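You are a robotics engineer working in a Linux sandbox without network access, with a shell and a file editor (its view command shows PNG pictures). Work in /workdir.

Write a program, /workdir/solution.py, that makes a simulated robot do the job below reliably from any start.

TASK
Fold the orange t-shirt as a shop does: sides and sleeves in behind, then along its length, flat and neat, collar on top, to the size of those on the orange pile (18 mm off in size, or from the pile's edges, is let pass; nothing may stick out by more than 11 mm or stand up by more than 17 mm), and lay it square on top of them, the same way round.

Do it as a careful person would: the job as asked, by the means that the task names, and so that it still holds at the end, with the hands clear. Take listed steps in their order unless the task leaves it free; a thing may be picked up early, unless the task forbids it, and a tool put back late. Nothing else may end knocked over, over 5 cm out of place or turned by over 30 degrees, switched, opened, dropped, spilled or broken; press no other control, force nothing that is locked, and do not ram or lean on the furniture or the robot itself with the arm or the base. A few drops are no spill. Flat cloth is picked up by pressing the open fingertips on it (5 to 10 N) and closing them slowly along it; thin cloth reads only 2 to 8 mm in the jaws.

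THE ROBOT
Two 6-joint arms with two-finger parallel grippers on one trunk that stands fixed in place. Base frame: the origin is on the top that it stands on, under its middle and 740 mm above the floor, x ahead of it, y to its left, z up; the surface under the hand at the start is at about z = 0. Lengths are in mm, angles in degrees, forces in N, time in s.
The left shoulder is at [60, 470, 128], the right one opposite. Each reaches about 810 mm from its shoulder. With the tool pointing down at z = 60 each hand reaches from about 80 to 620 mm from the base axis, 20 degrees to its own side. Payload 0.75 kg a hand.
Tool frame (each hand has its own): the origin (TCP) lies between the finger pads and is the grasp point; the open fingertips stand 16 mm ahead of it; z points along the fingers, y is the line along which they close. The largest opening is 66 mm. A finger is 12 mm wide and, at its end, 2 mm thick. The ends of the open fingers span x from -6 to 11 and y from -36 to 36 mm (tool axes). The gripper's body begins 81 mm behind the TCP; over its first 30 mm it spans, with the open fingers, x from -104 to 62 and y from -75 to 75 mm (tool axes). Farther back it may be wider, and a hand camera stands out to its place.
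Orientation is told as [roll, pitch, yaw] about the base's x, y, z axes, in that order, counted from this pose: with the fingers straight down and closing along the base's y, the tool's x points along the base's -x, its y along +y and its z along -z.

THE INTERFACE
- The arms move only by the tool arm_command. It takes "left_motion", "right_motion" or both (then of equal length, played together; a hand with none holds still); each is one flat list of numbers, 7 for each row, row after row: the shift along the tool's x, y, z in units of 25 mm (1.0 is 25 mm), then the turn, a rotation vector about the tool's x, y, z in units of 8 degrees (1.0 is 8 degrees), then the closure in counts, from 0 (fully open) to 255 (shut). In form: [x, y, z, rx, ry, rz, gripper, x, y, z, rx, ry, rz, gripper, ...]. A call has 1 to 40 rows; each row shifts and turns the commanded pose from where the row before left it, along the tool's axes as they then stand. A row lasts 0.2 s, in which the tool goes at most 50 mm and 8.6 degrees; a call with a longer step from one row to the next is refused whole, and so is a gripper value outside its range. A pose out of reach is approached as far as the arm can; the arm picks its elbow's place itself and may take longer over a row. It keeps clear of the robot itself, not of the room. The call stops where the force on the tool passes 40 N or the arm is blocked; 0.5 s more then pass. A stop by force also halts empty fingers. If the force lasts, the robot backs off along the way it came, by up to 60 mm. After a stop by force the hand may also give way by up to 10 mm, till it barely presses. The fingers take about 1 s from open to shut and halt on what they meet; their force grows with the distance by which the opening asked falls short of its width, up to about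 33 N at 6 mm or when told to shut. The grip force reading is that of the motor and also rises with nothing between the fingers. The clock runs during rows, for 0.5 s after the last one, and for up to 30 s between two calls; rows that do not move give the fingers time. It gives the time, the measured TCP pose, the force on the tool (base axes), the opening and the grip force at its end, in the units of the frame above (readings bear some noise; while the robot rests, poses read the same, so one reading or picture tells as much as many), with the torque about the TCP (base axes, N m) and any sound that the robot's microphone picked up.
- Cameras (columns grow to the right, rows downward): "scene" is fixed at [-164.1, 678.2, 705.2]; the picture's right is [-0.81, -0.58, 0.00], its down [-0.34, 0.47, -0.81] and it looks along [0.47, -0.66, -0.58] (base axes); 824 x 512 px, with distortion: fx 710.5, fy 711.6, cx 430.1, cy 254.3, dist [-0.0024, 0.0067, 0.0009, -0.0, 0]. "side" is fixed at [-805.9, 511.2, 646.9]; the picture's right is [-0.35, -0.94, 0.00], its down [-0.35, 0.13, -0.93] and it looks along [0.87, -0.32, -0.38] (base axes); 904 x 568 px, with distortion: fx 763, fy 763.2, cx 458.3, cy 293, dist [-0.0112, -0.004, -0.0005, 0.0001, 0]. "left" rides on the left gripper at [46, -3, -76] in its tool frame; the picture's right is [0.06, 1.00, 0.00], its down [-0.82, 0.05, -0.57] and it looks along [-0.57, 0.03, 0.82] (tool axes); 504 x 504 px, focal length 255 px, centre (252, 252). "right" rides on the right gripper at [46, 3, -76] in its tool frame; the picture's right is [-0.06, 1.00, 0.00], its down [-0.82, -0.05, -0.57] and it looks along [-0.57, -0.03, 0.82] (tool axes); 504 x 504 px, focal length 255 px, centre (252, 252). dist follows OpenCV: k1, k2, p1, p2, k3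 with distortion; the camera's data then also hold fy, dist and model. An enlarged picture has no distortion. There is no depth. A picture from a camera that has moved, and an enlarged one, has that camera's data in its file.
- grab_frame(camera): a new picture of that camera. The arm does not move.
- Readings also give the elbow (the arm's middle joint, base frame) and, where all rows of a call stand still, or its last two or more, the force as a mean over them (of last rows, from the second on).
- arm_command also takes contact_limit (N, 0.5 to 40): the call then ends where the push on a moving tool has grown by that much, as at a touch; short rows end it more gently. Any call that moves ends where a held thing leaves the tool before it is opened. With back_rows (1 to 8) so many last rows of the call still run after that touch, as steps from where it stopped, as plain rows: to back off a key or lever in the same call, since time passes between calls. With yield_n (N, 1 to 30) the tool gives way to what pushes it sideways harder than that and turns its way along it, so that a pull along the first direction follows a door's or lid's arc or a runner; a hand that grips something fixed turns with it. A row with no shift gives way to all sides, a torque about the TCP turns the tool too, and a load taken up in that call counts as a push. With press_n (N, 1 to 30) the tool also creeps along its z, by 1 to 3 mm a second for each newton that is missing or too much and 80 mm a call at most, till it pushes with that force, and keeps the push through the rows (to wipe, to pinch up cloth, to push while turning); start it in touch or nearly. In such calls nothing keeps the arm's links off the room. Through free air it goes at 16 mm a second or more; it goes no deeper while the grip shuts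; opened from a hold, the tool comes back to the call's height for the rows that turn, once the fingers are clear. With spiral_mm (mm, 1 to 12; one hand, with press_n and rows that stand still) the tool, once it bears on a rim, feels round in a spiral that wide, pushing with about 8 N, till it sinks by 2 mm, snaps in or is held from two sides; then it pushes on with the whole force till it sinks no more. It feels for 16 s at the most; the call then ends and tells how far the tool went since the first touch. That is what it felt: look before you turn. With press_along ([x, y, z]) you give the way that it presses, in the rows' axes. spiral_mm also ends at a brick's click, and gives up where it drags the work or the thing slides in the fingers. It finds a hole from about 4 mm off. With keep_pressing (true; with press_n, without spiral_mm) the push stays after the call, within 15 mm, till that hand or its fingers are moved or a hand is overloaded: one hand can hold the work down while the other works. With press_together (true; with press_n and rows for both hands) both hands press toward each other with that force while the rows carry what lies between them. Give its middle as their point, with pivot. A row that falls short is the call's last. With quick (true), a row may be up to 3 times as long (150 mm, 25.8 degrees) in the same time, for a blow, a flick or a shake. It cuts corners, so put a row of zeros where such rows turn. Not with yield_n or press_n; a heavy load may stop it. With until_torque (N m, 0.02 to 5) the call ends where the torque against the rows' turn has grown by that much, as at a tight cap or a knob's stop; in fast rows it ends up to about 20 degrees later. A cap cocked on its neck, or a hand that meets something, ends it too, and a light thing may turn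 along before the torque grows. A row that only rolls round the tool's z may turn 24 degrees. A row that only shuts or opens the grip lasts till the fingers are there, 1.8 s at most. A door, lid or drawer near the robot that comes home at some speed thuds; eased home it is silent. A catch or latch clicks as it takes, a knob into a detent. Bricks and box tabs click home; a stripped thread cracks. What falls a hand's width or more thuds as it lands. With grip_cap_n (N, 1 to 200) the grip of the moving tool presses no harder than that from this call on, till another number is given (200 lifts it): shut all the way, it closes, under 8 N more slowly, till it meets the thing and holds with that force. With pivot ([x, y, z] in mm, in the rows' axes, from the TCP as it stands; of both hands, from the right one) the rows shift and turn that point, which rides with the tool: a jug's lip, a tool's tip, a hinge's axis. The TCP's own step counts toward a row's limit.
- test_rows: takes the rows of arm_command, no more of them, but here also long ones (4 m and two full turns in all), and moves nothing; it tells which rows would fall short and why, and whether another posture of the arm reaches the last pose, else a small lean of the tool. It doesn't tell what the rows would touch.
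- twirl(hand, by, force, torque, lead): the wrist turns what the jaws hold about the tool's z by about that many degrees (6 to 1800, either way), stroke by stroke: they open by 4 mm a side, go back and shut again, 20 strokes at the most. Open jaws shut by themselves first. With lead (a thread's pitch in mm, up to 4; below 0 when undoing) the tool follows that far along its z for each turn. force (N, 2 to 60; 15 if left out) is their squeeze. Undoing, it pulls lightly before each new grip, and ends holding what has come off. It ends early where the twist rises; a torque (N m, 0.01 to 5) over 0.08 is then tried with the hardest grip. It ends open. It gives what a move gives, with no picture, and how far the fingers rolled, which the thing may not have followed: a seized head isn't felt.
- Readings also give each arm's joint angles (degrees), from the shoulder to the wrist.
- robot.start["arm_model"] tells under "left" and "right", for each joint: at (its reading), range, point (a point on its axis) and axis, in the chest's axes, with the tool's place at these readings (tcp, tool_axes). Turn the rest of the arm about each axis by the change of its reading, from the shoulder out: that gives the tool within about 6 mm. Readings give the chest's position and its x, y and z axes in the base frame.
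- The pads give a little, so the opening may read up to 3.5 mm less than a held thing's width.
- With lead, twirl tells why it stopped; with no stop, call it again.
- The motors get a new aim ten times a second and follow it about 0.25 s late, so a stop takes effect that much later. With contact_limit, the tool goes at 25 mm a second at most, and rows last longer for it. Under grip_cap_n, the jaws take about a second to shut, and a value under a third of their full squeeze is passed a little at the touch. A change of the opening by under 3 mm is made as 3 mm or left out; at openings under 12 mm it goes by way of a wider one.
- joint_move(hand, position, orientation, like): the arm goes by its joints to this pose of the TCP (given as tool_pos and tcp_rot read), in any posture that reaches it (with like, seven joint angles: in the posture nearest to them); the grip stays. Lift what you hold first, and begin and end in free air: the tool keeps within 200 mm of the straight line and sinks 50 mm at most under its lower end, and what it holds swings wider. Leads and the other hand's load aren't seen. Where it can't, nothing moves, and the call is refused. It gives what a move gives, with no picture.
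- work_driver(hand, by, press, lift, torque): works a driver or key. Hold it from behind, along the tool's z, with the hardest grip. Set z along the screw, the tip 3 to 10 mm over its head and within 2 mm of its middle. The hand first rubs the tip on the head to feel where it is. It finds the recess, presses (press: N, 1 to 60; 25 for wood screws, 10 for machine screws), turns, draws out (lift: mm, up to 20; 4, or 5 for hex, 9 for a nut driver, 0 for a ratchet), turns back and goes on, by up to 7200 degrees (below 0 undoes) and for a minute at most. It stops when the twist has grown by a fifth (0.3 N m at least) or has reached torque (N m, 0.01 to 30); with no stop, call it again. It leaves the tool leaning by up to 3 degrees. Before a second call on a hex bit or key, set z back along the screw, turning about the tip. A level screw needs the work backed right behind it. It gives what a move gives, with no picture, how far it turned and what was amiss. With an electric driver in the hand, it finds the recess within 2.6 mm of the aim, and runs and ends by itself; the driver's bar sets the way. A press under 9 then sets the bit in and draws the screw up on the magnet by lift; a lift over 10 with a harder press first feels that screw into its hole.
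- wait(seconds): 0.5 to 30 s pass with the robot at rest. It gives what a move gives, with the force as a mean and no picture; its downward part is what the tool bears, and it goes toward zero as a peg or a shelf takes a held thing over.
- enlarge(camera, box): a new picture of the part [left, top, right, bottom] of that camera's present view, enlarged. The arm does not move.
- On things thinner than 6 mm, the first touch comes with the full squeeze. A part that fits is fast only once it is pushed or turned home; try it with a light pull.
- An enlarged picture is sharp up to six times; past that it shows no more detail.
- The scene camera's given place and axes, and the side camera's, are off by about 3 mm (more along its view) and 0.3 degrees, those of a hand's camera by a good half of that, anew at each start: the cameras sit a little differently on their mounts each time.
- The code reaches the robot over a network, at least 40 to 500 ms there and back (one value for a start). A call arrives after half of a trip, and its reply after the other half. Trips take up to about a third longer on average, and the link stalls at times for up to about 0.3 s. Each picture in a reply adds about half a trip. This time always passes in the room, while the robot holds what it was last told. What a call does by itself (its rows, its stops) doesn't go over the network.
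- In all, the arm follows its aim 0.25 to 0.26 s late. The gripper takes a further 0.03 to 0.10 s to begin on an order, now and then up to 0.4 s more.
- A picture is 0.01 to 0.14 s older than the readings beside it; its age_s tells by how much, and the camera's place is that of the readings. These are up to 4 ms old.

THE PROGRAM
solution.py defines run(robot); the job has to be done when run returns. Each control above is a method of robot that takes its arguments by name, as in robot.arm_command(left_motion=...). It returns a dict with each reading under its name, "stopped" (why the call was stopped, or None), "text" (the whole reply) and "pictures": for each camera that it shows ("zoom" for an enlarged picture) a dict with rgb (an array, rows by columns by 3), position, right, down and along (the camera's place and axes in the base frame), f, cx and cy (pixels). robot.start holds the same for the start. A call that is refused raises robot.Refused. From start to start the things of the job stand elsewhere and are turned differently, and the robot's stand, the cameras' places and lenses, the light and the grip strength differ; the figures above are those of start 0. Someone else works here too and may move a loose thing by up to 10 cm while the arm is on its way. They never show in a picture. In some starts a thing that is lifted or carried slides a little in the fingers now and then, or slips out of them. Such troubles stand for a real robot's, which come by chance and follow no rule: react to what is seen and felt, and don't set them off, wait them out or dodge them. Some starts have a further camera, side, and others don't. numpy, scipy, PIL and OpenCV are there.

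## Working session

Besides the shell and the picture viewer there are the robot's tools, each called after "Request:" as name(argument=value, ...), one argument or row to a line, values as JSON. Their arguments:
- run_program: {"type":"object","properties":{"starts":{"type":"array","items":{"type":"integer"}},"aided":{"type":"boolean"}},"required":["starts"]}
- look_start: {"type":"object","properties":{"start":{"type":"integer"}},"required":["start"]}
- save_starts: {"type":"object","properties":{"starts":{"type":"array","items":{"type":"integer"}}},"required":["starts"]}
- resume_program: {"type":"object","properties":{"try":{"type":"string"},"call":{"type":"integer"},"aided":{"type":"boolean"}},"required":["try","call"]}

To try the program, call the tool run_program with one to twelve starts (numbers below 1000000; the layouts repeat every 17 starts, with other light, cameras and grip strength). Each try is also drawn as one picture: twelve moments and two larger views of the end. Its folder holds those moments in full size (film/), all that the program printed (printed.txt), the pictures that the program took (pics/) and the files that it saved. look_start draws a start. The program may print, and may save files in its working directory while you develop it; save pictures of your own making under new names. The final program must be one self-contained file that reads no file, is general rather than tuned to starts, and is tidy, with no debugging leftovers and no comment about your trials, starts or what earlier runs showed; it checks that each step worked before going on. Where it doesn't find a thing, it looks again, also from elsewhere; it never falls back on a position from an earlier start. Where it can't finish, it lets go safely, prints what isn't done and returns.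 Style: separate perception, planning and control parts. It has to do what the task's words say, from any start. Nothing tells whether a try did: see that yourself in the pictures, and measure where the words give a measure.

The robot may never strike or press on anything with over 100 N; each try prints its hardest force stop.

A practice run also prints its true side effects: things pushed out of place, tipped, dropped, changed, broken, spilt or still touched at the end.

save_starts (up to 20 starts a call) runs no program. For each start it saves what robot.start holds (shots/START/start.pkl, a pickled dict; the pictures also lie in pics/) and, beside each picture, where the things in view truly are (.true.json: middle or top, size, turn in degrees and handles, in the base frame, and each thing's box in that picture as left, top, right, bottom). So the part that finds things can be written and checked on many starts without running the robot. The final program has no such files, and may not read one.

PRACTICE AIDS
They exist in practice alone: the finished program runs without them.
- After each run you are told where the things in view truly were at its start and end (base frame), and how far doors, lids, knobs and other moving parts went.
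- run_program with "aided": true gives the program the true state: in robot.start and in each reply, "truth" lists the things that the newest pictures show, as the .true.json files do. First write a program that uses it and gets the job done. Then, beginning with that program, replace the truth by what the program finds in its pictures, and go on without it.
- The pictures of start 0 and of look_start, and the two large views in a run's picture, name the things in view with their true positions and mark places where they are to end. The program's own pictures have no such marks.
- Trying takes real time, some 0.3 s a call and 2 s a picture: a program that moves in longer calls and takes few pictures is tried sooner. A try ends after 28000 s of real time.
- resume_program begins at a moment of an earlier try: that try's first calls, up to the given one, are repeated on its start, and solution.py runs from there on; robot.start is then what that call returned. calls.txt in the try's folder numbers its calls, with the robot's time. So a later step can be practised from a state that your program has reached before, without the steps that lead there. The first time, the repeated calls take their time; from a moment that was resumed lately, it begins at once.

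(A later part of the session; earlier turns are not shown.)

View /tmp/a.png

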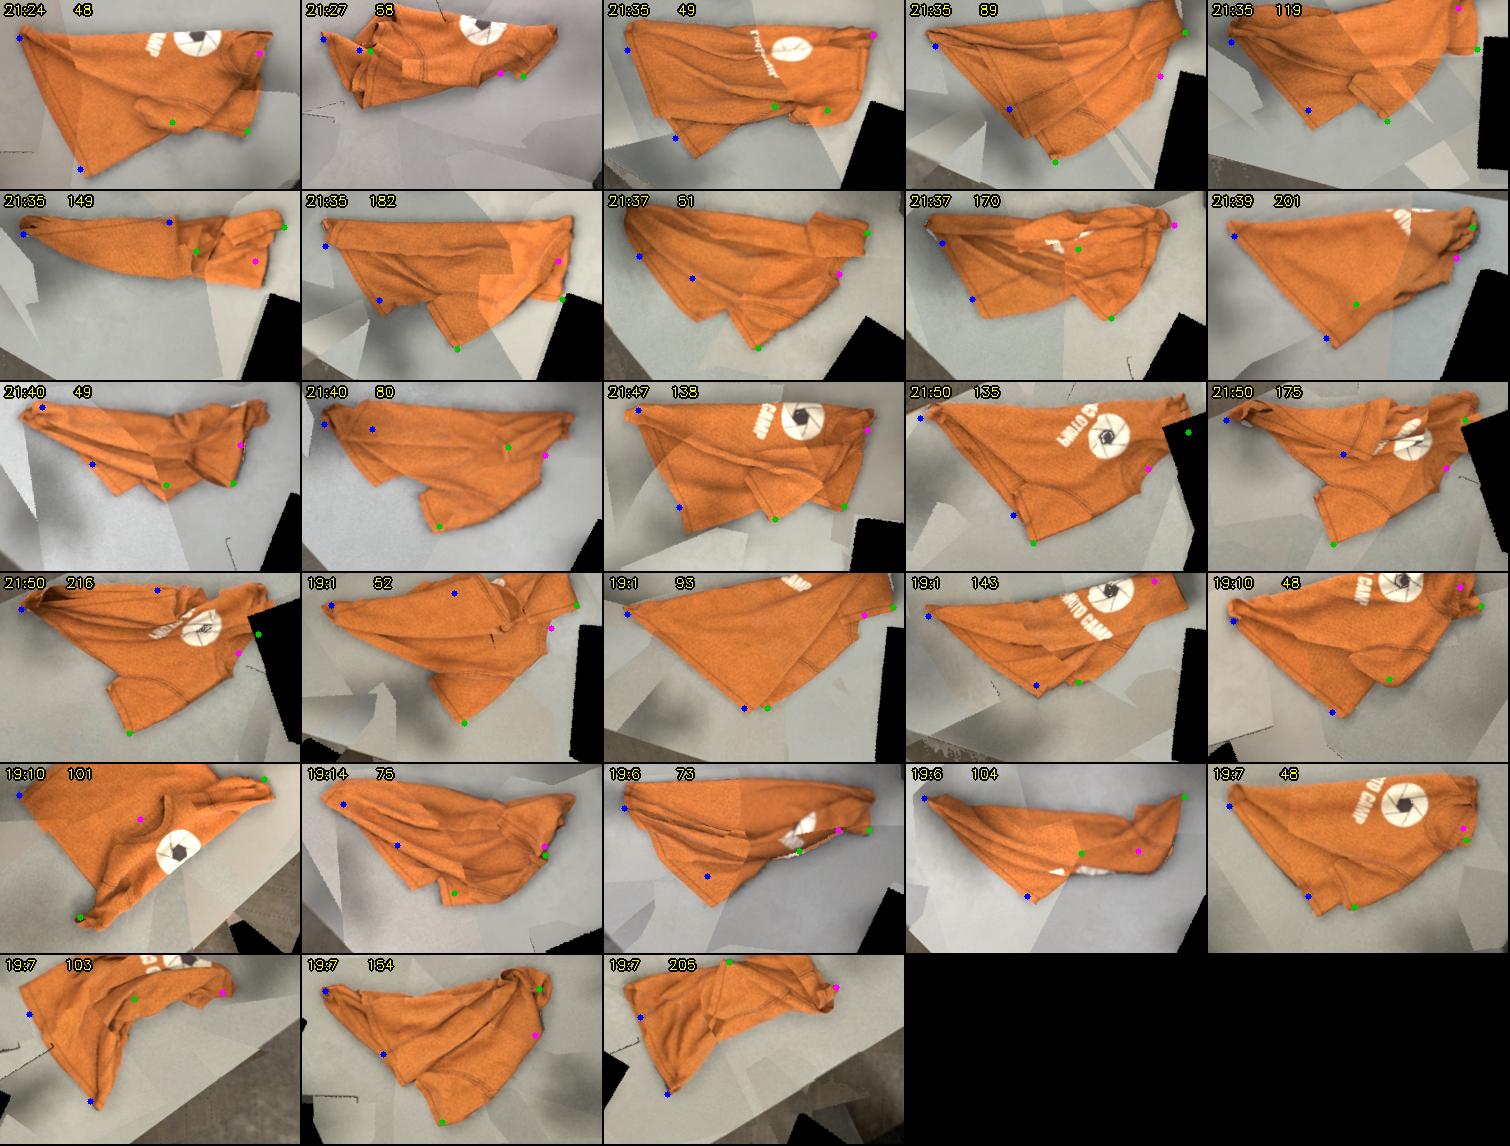

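```bash
cd /workdir; wc -l src/*.py; cat src/00_head.py src/10_geometry.py src/20_camera.py src/30_map.py
```

```text
    26 src/00_head.py
   195 src/10_geometry.py
   210 src/20_camera.py
    85 src/30_map.py
   165 src/35_pile.py
   225 src/40_shirt.py
    93 src/45_folded.py
   280 src/50_armplan.py
   164 src/52_routes.py
   295 src/55_site.py
   113 src/57_moves.py
   134 src/70_rig.py
   144 src/75_skills.py
   343 src/80_job.py
  2472 total
"""Spread a crumpled t-shirt, fold it as a shop does and lay it square on the pile.

Lengths are in mm and angles in degrees, in the robot's base frame; the table is z = 0.
The parts are: geometry, perception, planning, control, and the job that ties them together.
"""
import itertools
import re
from contextlib import suppress
from dataclasses import dataclass, replace
from functools import cache

import cv2
import numpy as np
from scipy import ndimage
from scipy.spatial import cKDTree
from scipy.spatial.transform import Rotation

HANDS = ("left", "right")
SIDE = {"left": 1.0, "right": -1.0}
OTHER = {"left": "right", "right": "left"}
UP = np.array([0.0, 0.0, 1.0])


class Trouble(Exception):
    """A step could not be done."""


# =============================================================================
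# Geometry
# =============================================================================

SHOULDER = {"left": np.array([60.0, 470.0, 128.0]), "right": np.array([60.0, -470.0, 128.0])}
UPPER_ARM, FOREARM, HAND_LENGTH, ARM_KINK = 305.9, 300.0, 200.0, 11.31
JOINT_LOW = np.array([-74.0, -98.0, 24.0, -165.0, 8.0, -168.0])
JOINT_HIGH = np.array([74.0, 66.0, 154.0, 165.0, 120.0, 168.0])
TIP = 16.0                                   # the fingertips stand this far ahead of the TCP
FULL_OPENING = 66.0
TOOL_DOWN = np.diag([-1.0, 1.0, -1.0])


def norm(v):
    return np.linalg.norm(v, axis=-1)


def dot(a, b):
    return np.sum(a * b, -1)


def unit(v):
    v = np.asarray(v, float)
    return v / np.maximum(norm(v), 1e-9)[..., None]


def heading(degrees):
    angle = np.radians(degrees)
    return np.stack([np.cos(angle), np.sin(angle)], -1)


def bearing(v):
    v = np.asarray(v, float)
    return np.degrees(np.arctan2(v[..., 1], v[..., 0]))


def wrap(degrees):
    return (degrees + 180.0) % 360.0 - 180.0


def left_of(v):
    return np.stack([-v[..., 1], v[..., 0]], -1)


def at_height(xy, z):
    xy = np.asarray(xy, float)
    return np.concatenate([xy[..., :2], np.broadcast_to(z, xy.shape[:-1])[..., None]], -1)


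def turn(axis, degrees):
    """Rotation matrices about the x (0), y (1) or z (2) axis."""
    angle = np.radians(np.asarray(degrees, float))
    i, j = (axis + 1) % 3, (axis + 2) % 3
    matrix = np.zeros(angle.shape + (3, 3))
    matrix[..., axis, axis] = 1.0
    matrix[..., i, i] = matrix[..., j, j] = np.cos(angle)
    matrix[..., j, i] = np.sin(angle)
    matrix[..., i, j] = -np.sin(angle)
    return matrix


def from_rotvec(degrees):
    return Rotation.from_rotvec(np.radians(degrees)).as_matrix()


def to_rotvec(matrix):
    return np.degrees(Rotation.from_matrix(matrix).as_rotvec())


def tool_axes(pointing, closing):
    """Tool axes (as columns) with the fingers along `pointing`, closing along `closing`."""
    z = unit(pointing)
    y = unit(closing - z * np.sum(z * closing, -1, keepdims=True))
    z = np.broadcast_to(z, y.shape)
    return np.stack([np.cross(y, z), y, z], -1)


def arm_points(hand, joints):
    """Elbow, wrist, TCP and tool axes for these joint angles."""
    q = np.moveaxis(np.asarray(joints, float), -1, 0)
    base = turn(2, q[0])
    elbow = SHOULDER[hand] + UPPER_ARM * (base @ turn(1, q[1] + ARM_KINK))[..., 2]
    forearm = base @ turn(1, q[1] + q[2])
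    wrist = elbow + FOREARM * forearm[..., 2]
    axes = forearm @ turn(2, q[3]) @ turn(1, q[4]) @ turn(2, q[5])
    return elbow, wrist, wrist + HAND_LENGTH * axes[..., 2], axes


def forward(hand, joints):
    return arm_points(hand, joints)[2:]


def inverse(hand, tcp, axes):
    """Joint angles for a tool pose, elbow up; out of reach the elbow comes out straight."""
    wrist = tcp - HAND_LENGTH * axes[..., 2] - SHOULDER[hand]
    reach = np.clip(norm(wrist), 20.0, UPPER_ARM + FOREARM)
    slope = np.degrees(np.arctan2(norm(wrist[..., :2]), wrist[..., 2]))

    def corner(near, far):
        cosine = (near ** 2 + reach ** 2 - far ** 2) / (2 * near * reach)
        return np.degrees(np.arccos(np.clip(cosine, -1, 1)))

    upper, lower = slope - corner(UPPER_ARM, FOREARM), slope + corner(FOREARM, UPPER_ARM)
    swing = bearing(wrist)
    m = np.swapaxes(turn(2, swing) @ turn(1, lower), -1, -2) @ axes
    return np.stack([swing, upper - ARM_KINK, lower - upper + ARM_KINK,
                     np.degrees(np.arctan2(m[..., 1, 2], m[..., 0, 2])),
                     np.degrees(np.arccos(np.clip(m[..., 2, 2], -1, 1))),
                     np.degrees(np.arctan2(m[..., 2, 1], -m[..., 2, 0]))], -1)


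def nearest_joints(hand, tcp, axes):
    """Joint angles that come as near to a tool pose as the arm can."""
    wrist = tcp - HAND_LENGTH * axes[..., 2] - SHOULDER[hand]
    excess = np.maximum(norm(wrist) - (UPPER_ARM + FOREARM - 5.0), 0.0)
    return np.clip(inverse(hand, tcp - unit(wrist) * excess[..., None], axes), JOINT_LOW - 0.5, JOINT_HIGH + 0.5)


def joint_slack(joints):
    """How far the tightest joint is from its end; negative where the pose can't be had."""
    return np.minimum(joints - JOINT_LOW, JOINT_HIGH - joints).min(-1)


def ease(share):
    share = np.clip(share, 0.0, 1.0)
    return share * share * (3 - 2 * share)


def depth_inside(polygon, points):
    """Signed distance of points from the sides of a convex, anticlockwise polygon."""
    inward = left_of(unit(np.roll(polygon, -1, 0) - polygon))
    return (np.asarray(points)[..., :2] @ inward.T - np.sum(polygon * inward, -1)).min(-1)


def resample(line, count):
    """Evenly spaced points along a polyline."""
    line = np.asarray(line, float)
    run = np.r_[0.0, np.cumsum(norm(np.diff(line, axis=0)))]
    stops = np.linspace(0.0, run[-1], count)
    return np.column_stack([np.interp(stops, run, column) for column in line.T])


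def spots_around(points, margin, z=0.0, step=45.0):
    """A raster of spots that covers these places and a margin round them."""
    points = np.asarray(points, float).reshape(-1, np.shape(points)[-1])[:, :2]
    low, high = points.min(0) - margin, points.max(0) + margin
    spots = np.mgrid[low[0]:high[0] + step:step, low[1]:high[1] + step:step].reshape(2, -1).T
    return at_height(spots[cKDTree(points).query(spots)[0] <= margin], z)


@dataclass
class Box:
    """A rectangle on the table; `ahead` is the unit vector along its length."""
    centre: np.ndarray
    ahead: np.ndarray
    length: float
    width: float

    def point(self, along, across):
        along, across = np.asarray(along, float), np.asarray(across, float)
        return self.centre + along[..., None] * self.ahead + across[..., None] * left_of(self.ahead)

    def axes(self):
        return np.array([self.ahead, left_of(self.ahead)])

    def local(self, points):
        return (np.asarray(points)[..., :2] - self.centre) @ self.axes().T

    def corners(self, margin=0.0):
        return self.point(np.array([1, -1, -1, 1]) * (self.length / 2 + margin),
                          np.array([1, 1, -1, -1]) * (self.width / 2 + margin))

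    def covering(self, step=50.0):
        """A raster of places on the rectangle."""
        along, across = (np.linspace(-size / 2, size / 2, int(size / step) + 2) for size in (self.length, self.width))
        return self.point(*np.meshgrid(along, across)).reshape(-1, 2)

    def gap(self, other):
        """The room between two rectangles, or between arrays of them; negative where they overlap."""
        gaps = []
        for axis in (self.ahead, left_of(self.ahead), other.ahead, left_of(other.ahead)):
            spans = (np.abs(dot(box.ahead, axis)) * box.length + np.abs(dot(left_of(box.ahead), axis)) * box.width
                     for box in (self, other))
            gaps.append(np.abs(dot(other.centre - self.centre, axis)) - sum(spans) / 2)
        return np.max(gaps, 0)

    def offset_from(self, other):
        """The distance between two rectangles' middles, and the angle from the other to this one."""
        return norm(self.centre - other.centre), wrap(bearing(self.ahead) - bearing(other.ahead))

    def moved_like(self, before, after):
        """This rectangle after the move that took another one from `before` to `after`."""
        return replace(self, centre=after.point(*before.local(self.centre)), ahead=before.axes() @ self.ahead @ after.axes())


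# =============================================================================
# Perception: cameras
# =============================================================================

class Grid:
    """A top-down raster of the table: rows run along -x and columns along -y."""

    def __init__(self, low, high, step):
        self.step = float(step)
        self.corner = np.array(high, float)
        self.shape = tuple(np.ceil((self.corner - low) / step).astype(int) + 1)

    def to_table(self, pixels):
        return self.corner - np.asarray(pixels, float)[..., ::-1] * self.step

    def to_pixels(self, points):
        return ((self.corner - np.asarray(points)[..., :2]) / self.step)[..., ::-1]

    def points(self):
        rows, columns = np.indices(self.shape)
        return self.to_table(np.stack([columns, rows], -1))

    def fill(self, polygon):
        mask = np.zeros(self.shape, np.uint8)
        cv2.fillPoly(mask, [np.round(self.to_pixels(polygon) * 16).astype(np.int32)], 1, shift=4)
        return mask > 0

    def sample(self, image, points):
        column, row = np.moveaxis(self.to_pixels(points), -1, 0)
        return ndimage.map_coordinates(image.astype(np.float32), [row, column], order=1, mode="nearest")

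    def disc(self, radius):
        size = 2 * int(round(radius / self.step)) + 1
        return cv2.getStructuringElement(cv2.MORPH_ELLIPSE, (size, size))

    def morph(self, mask, operation, radius):
        return cv2.morphologyEx(mask.astype(np.uint8), operation, self.disc(radius)) > 0


def is_orange(rgb):
    red, green, blue = np.moveaxis(cv2.GaussianBlur(rgb, (0, 0), 0.6).astype(np.float32), -1, 0)
    return (red > 1.42 * green) & (red > 2.0 * blue) & (red - blue > 24)


def is_dark(rgb):
    return (cv2.GaussianBlur(rgb, (0, 0), 0.8).max(-1) < 62) & ~is_orange(rgb)


class Calibration:
    """Corrections for the arms' joint readings and for each camera's mount."""
    JOINT_SPREAD = np.array([1.0, 0.6, 0.6, 2.5, 2.0, 2.5])
    HAND_MOUNT_SPREAD = np.array([1.5, 1.5, 1.5, 0.15, 0.15, 0.15])
    FIXED_MOUNT_SPREAD = np.array([3.0, 3.0, 3.0, 0.3, 0.3, 0.3])

    def __init__(self, start):
        self.cameras = list(HANDS) + [name for name in start["pictures"] if name not in HANDS]
        self.spread = np.array([self.JOINT_SPREAD] * 2 + [self.HAND_MOUNT_SPREAD] * 2
                               + [self.FIXED_MOUNT_SPREAD] * (len(self.cameras) - 2))
        self.values = np.zeros_like(self.spread)
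        self.mounts = {}
        for hand in HANDS:
            tcp, axes = read_pose(start, hand)
            position, camera = told_pose(start["pictures"][hand])
            self.mounts[hand] = axes.T @ (position - tcp), axes.T @ camera

    def joint_offsets(self, hand):
        return self.values[HANDS.index(hand)]

    def camera_on_tool(self, hand, tcp, axes):
        shift, mount = self.mounts[hand]
        return tcp + axes @ shift, axes @ mount

    def camera_pose(self, name, position, axes):
        """The true place and axes of a camera, from those that it tells."""
        if name in HANDS:
            shift, mount = self.mounts[name]
            tool = axes @ mount.T
            joints = inverse(name, position - tool @ shift, tool)
            position, axes = self.camera_on_tool(name, *forward(name, joints + self.joint_offsets(name)))
        error = self.values[2 + self.cameras.index(name)]
        return position + axes @ error[:3], axes @ from_rotvec(error[3:])


def read_pose(reading, hand):
    rotation = Rotation.from_euler("xyz", reading[hand + "_tcp_rot"], degrees=True).as_matrix()
    return np.array(reading[hand + "_tool_pos"], float), rotation @ TOOL_DOWN


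def told_pose(picture):
    axes = np.column_stack([picture["right"], picture["down"], picture["along"]])
    return np.array(picture["position"], float), Rotation.from_matrix(axes).as_matrix()


class View:
    """One picture, with the camera that took it."""

    def __init__(self, name, picture, calibration):
        self.name = name
        self.rgb = np.ascontiguousarray(picture["rgb"], np.uint8)
        self.focal = np.array([picture["f"], picture.get("fy", picture["f"])], float)
        self.middle = np.array([picture["cx"], picture["cy"]], float) - 0.5
        self.whole = self.rgb.shape[:2] == (504, 504) and self.focal[0] < 300
        self.told = told_pose(picture)
        if "dist" in picture:
            matrix = np.array([[self.focal[0], 0, self.middle[0]], [0, self.focal[1], self.middle[1]], [0, 0, 1]])
            self.rgb = cv2.undistort(self.rgb, matrix, np.array(picture["dist"], float))
        self.recalibrate(calibration)

    def recalibrate(self, calibration):
        self.position, self.axes = calibration.camera_pose(self.name, *self.told)

    def project(self, points):
        local = (points - self.position) @ self.axes
        pixels = local[..., :2] / np.maximum(local[..., 2:], 1e-3) * self.focal + self.middle
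        return np.clip(pixels, -1e4, 1e4)

    def shows(self, point):
        column, row = np.round(self.project(point)).astype(int)
        inside = 0 <= row < self.rgb.shape[0] and 0 <= column < self.rgb.shape[1]
        return inside and (self.name not in HANDS or HAND_WINDOW[row, column] > 0)

    def rays(self, pixels):
        flat = (np.asarray(pixels, float) - self.middle) / self.focal
        return unit(at_height(flat, 1.0) @ self.axes.T)

    def on_plane(self, pixels, z):
        rays = self.rays(pixels)
        return (self.position + rays * ((z - self.position[2]) / np.minimum(rays[..., 2:], -1e-3)))[..., :2]

    def top_down(self, image, grid, z, outside=0):
        """An image of this view as it falls on the plane at height z."""
        pixels = self.project(at_height(grid.points(), z)).astype(np.float32)
        return cv2.remap(image, pixels, None, cv2.INTER_LINEAR, borderValue=outside)


def cloth_features(view, height=35.0):
    """SIFT features on the cloth in a top-down copy of the view: places, descriptors, camera rays."""
    spots = np.argwhere(is_orange(view.rgb))[::7, ::-1]
    places = view.on_plane(spots, height)
    places = places[norm(places - [250.0, 0.0]) < 750]
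    if len(places) < 100:
        return None
    grid = Grid(places.min(0) - 30, places.max(0) + 30, 1.2)
    image = view.top_down(view.rgb, grid, height)
    mask = cv2.dilate(cv2.morphologyEx(is_orange(image).astype(np.uint8), cv2.MORPH_CLOSE,
                                       np.ones((51, 51), np.uint8)), grid.disc(3))
    mask[grid.morph(grid.morph(is_dark(image), cv2.MORPH_OPEN, 14), cv2.MORPH_DILATE, 12)] = 0
    grey = image[..., 0] // 2 + image[..., 1] // 2
    sift = cv2.SIFT_create(contrastThreshold=0.008, edgeThreshold=8)
    points = list({point.pt: point for point in sift.detect(grey, mask) if point.size >= 2.6}.values())
    if len(points) < 10:
        return None
    for point in points:
        point.angle = 0.0
    points, descriptors = sift.compute(grey, points)
    places = grid.to_table([point.pt for point in points])
    descriptors = np.sqrt(descriptors / np.maximum(descriptors.sum(1, keepdims=True), 1e-6))
    return places, descriptors, unit(at_height(places, height) - view.position) @ view.axes


def match_features(first, second, most=40):
    """Index pairs of features that look alike and lie near each other."""
    likeness = first[1] @ second[1].T
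    likeness[norm(first[0][:, None] - second[0]) > 110] = 0.0
    best = likeness.argmax(1)
    runner_up, winner = np.sqrt(np.maximum(2 - 2 * np.sort(likeness, 1)[:, -2:].T, 1e-9))
    good = (likeness.argmax(0)[best] == np.arange(len(best))) & (winner < 0.75 * runner_up) & (winner < 0.5)
    chosen = np.nonzero(good)[0]
    chosen = chosen[np.argsort((winner / runner_up)[chosen])[:most]]
    return (chosen, best[chosen]) if len(chosen) >= 6 else None


def calibrate(calibration, views):
    """Fit the corrections so that all views agree on the cloth; returns the share of matches that do."""
    features = [cloth_features(view) for view in views]
    index, rays = [], []
    for i, j in itertools.combinations([k for k, found in enumerate(features) if found], 2):
        pair = match_features(features[i], features[j])
        if pair:
            index += [(i, j)] * len(pair[0])
            rays.append(np.stack([features[i][2][pair[0]], features[j][2][pair[1]]], 1))
    if len(index) < 60:
        return 0.0
    index, rays = np.array(index), np.concatenate(rays)

    def mismatch(values):
        calibration.values = values.reshape(-1, 6)
        poses = [calibration.camera_pose(view.name, *view.told) for view in views]
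        origin, axes = (np.array(part)[index] for part in zip(*poses))
        ray = np.einsum("nkij,nkj->nki", axes, rays)
        slope = ray[..., :2] / ray[..., 2:]
        hit = origin[..., :2] + slope * (35.0 - origin[..., 2:])
        gap, parallax = hit[:, 0] - hit[:, 1], slope[:, 0] - slope[:, 1]
        rise = -np.sum(gap * parallax, 1) / (np.sum(parallax ** 2, 1) + 50.0 ** -2)
        return np.column_stack([gap + parallax * rise[:, None], rise / 50.0])

    values, spread = calibration.values.ravel().copy(), calibration.spread.ravel()
    for scale in (40, 25, 15, 8, 5, 3, 2, 2, 2):
        error = mismatch(values)
        weight = np.repeat(0.35 / (1 + (norm(error) / scale) ** 2), 3)
        slopes = np.column_stack([(mismatch(values + step) - error).ravel() / 0.01
                                  for step in 0.01 * np.eye(len(values))]) * weight[:, None]
        values = values - np.linalg.solve(slopes.T @ slopes + np.diag(spread ** -2.0),
                                          slopes.T @ (error.ravel() * weight) + values / spread ** 2)
    agreement = np.mean(norm(mismatch(values)) < 3.0)
    for view in views:
        view.recalibrate(calibration)
    return agreement


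# =============================================================================
# Perception: the cloth from above
# =============================================================================

TABLE_GRID = Grid((-250.0, -700.0), (850.0, 700.0), 2.0)
# The part of a hand camera's picture that the open fingers leave free.
CLEAR_OF_FINGERS = np.array([(2, 2), (501, 2), (501, 218), (337, 184), (324, 228), (398, 450), (398, 501),
                             (96, 501), (96, 450), (181, 222), (174, 189), (2, 228)], np.int32)
HAND_WINDOW = cv2.fillPoly(np.zeros((504, 504), np.uint8), [CLEAR_OF_FINGERS], 1)


class TopView:
    """Several views merged on a horizontal plane: where there is cloth, and what it looks like."""

    def __init__(self, views, grid=TABLE_GRID, z=3.0, pile=None):
        self.grid, self.pile = grid, pile
        points = at_height(grid.points(), z)
        self.rgb = np.zeros(grid.shape + (3,), np.uint8)
        self.detail, cloth, bare = np.zeros((3,) + grid.shape, np.float32)
        self.seen = np.zeros(grid.shape, bool)
        for view in views:
            orange, usable = is_orange(view.rgb), usable_pixels(view, pile)
            pixels = view.project(points).astype(np.float32)
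            layers = np.dstack([orange & usable, ~orange & ~is_dark(view.rgb) & usable, usable]).astype(np.float32)
            is_cloth, is_bare, is_seen = np.moveaxis(cv2.remap(layers, pixels, None, cv2.INTER_LINEAR), -1, 0)
            sight = view.position - points
            detail = view.focal[0] * sight[..., 2] ** 2 / norm(sight) ** 3 * (is_seen > 0.5)
            detail *= np.where(is_cloth + is_bare > 0.5, 1.0, 0.3)
            cloth += is_cloth * detail ** 2
            bare += is_bare * detail ** 2
            better = detail > self.detail
            self.rgb[better] = cv2.remap(view.rgb, pixels, None, cv2.INTER_LINEAR)[better]
            self.detail[better] = detail[better]
        self.seen = self.detail > 0
        self.orange = cloth > 1.5 * bare
        self.cloth = ndimage.binary_fill_holes(grid.morph(self.orange, cv2.MORPH_CLOSE, 3))
        self.mask = largest_patch(self.cloth)

    def shows_cloth(self, area=8000.0):
        return self.mask.sum() * self.grid.step ** 2 > area

    def places(self):
        return self.grid.points()[self.mask][::150]

    def unseen_rim(self):
        """The places next to the cloth that no view shows, but for those that the pile hides."""
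        places = self.grid.points()[self.grid.morph(self.mask, cv2.MORPH_DILATE, 8) & ~self.seen & ~self.mask]
        return places[(depth_inside(self.pile.corners(45.0), places) < 0) & (norm(places) > 70.0)]


def usable_pixels(view, pile):
    """The pixels of a view that neither the fingers nor the pile fill."""
    usable = HAND_WINDOW.copy() if view.name in HANDS and view.whole else np.ones(view.rgb.shape[:2], np.uint8)
    if pile is not None:
        solid = np.concatenate([at_height(pile.corners(14), z) for z in (0.0, 44.0)])
        if ((solid - view.position) @ view.axes[:, 2] > 20).all():
            cv2.fillConvexPoly(usable, cv2.convexHull(view.project(solid).astype(np.int32)), 0)
    return usable > 0


def largest_patch(mask):
    labels, count = ndimage.label(mask)
    return labels == 1 + np.bincount(labels.ravel())[1:].argmax() if count else mask


def find_table(views):
    """The table top as a convex, anticlockwise polygon: what has the colour of the ground before the robot."""
    grid = Grid((-350.0, -850.0), (1000.0, 850.0), 6.0)
    x, y = np.moveaxis(grid.points(), -1, 0)
    before_robot = (x > 80) & (x < 450) & (np.abs(y) < 350)
    votes, seen = np.zeros(grid.shape), np.zeros(grid.shape)
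    for view in views:
        rgb = view.top_down(cv2.GaussianBlur(view.rgb, (0, 0), 1.2), grid, 0.0)
        free = HAND_WINDOW & ~cv2.dilate(is_orange(view.rgb).astype(np.uint8), np.ones((7, 7), np.uint8))
        free = view.top_down(free * 255, grid, 0.0) > 250
        sample = free & before_robot & ~is_dark(rgb)
        if sample.sum() > 500:
            shade = np.log(rgb + 4.0).mean(-1)
            tint = np.log(rgb + 4.0) - shade[..., None]
            votes += free & (norm(tint - np.median(tint[sample], 0)) < 0.045) & (np.abs(shade - np.median(shade[sample])) < 0.55)
            seen += free
    top = largest_patch(grid.morph(votes > 0.55 * seen, cv2.MORPH_OPEN, 20))
    hull = cv2.convexHull(grid.points()[top].astype(np.float32))
    return cv2.approxPolyDP(hull, 10.0, True)[:, 0].astype(float)
```

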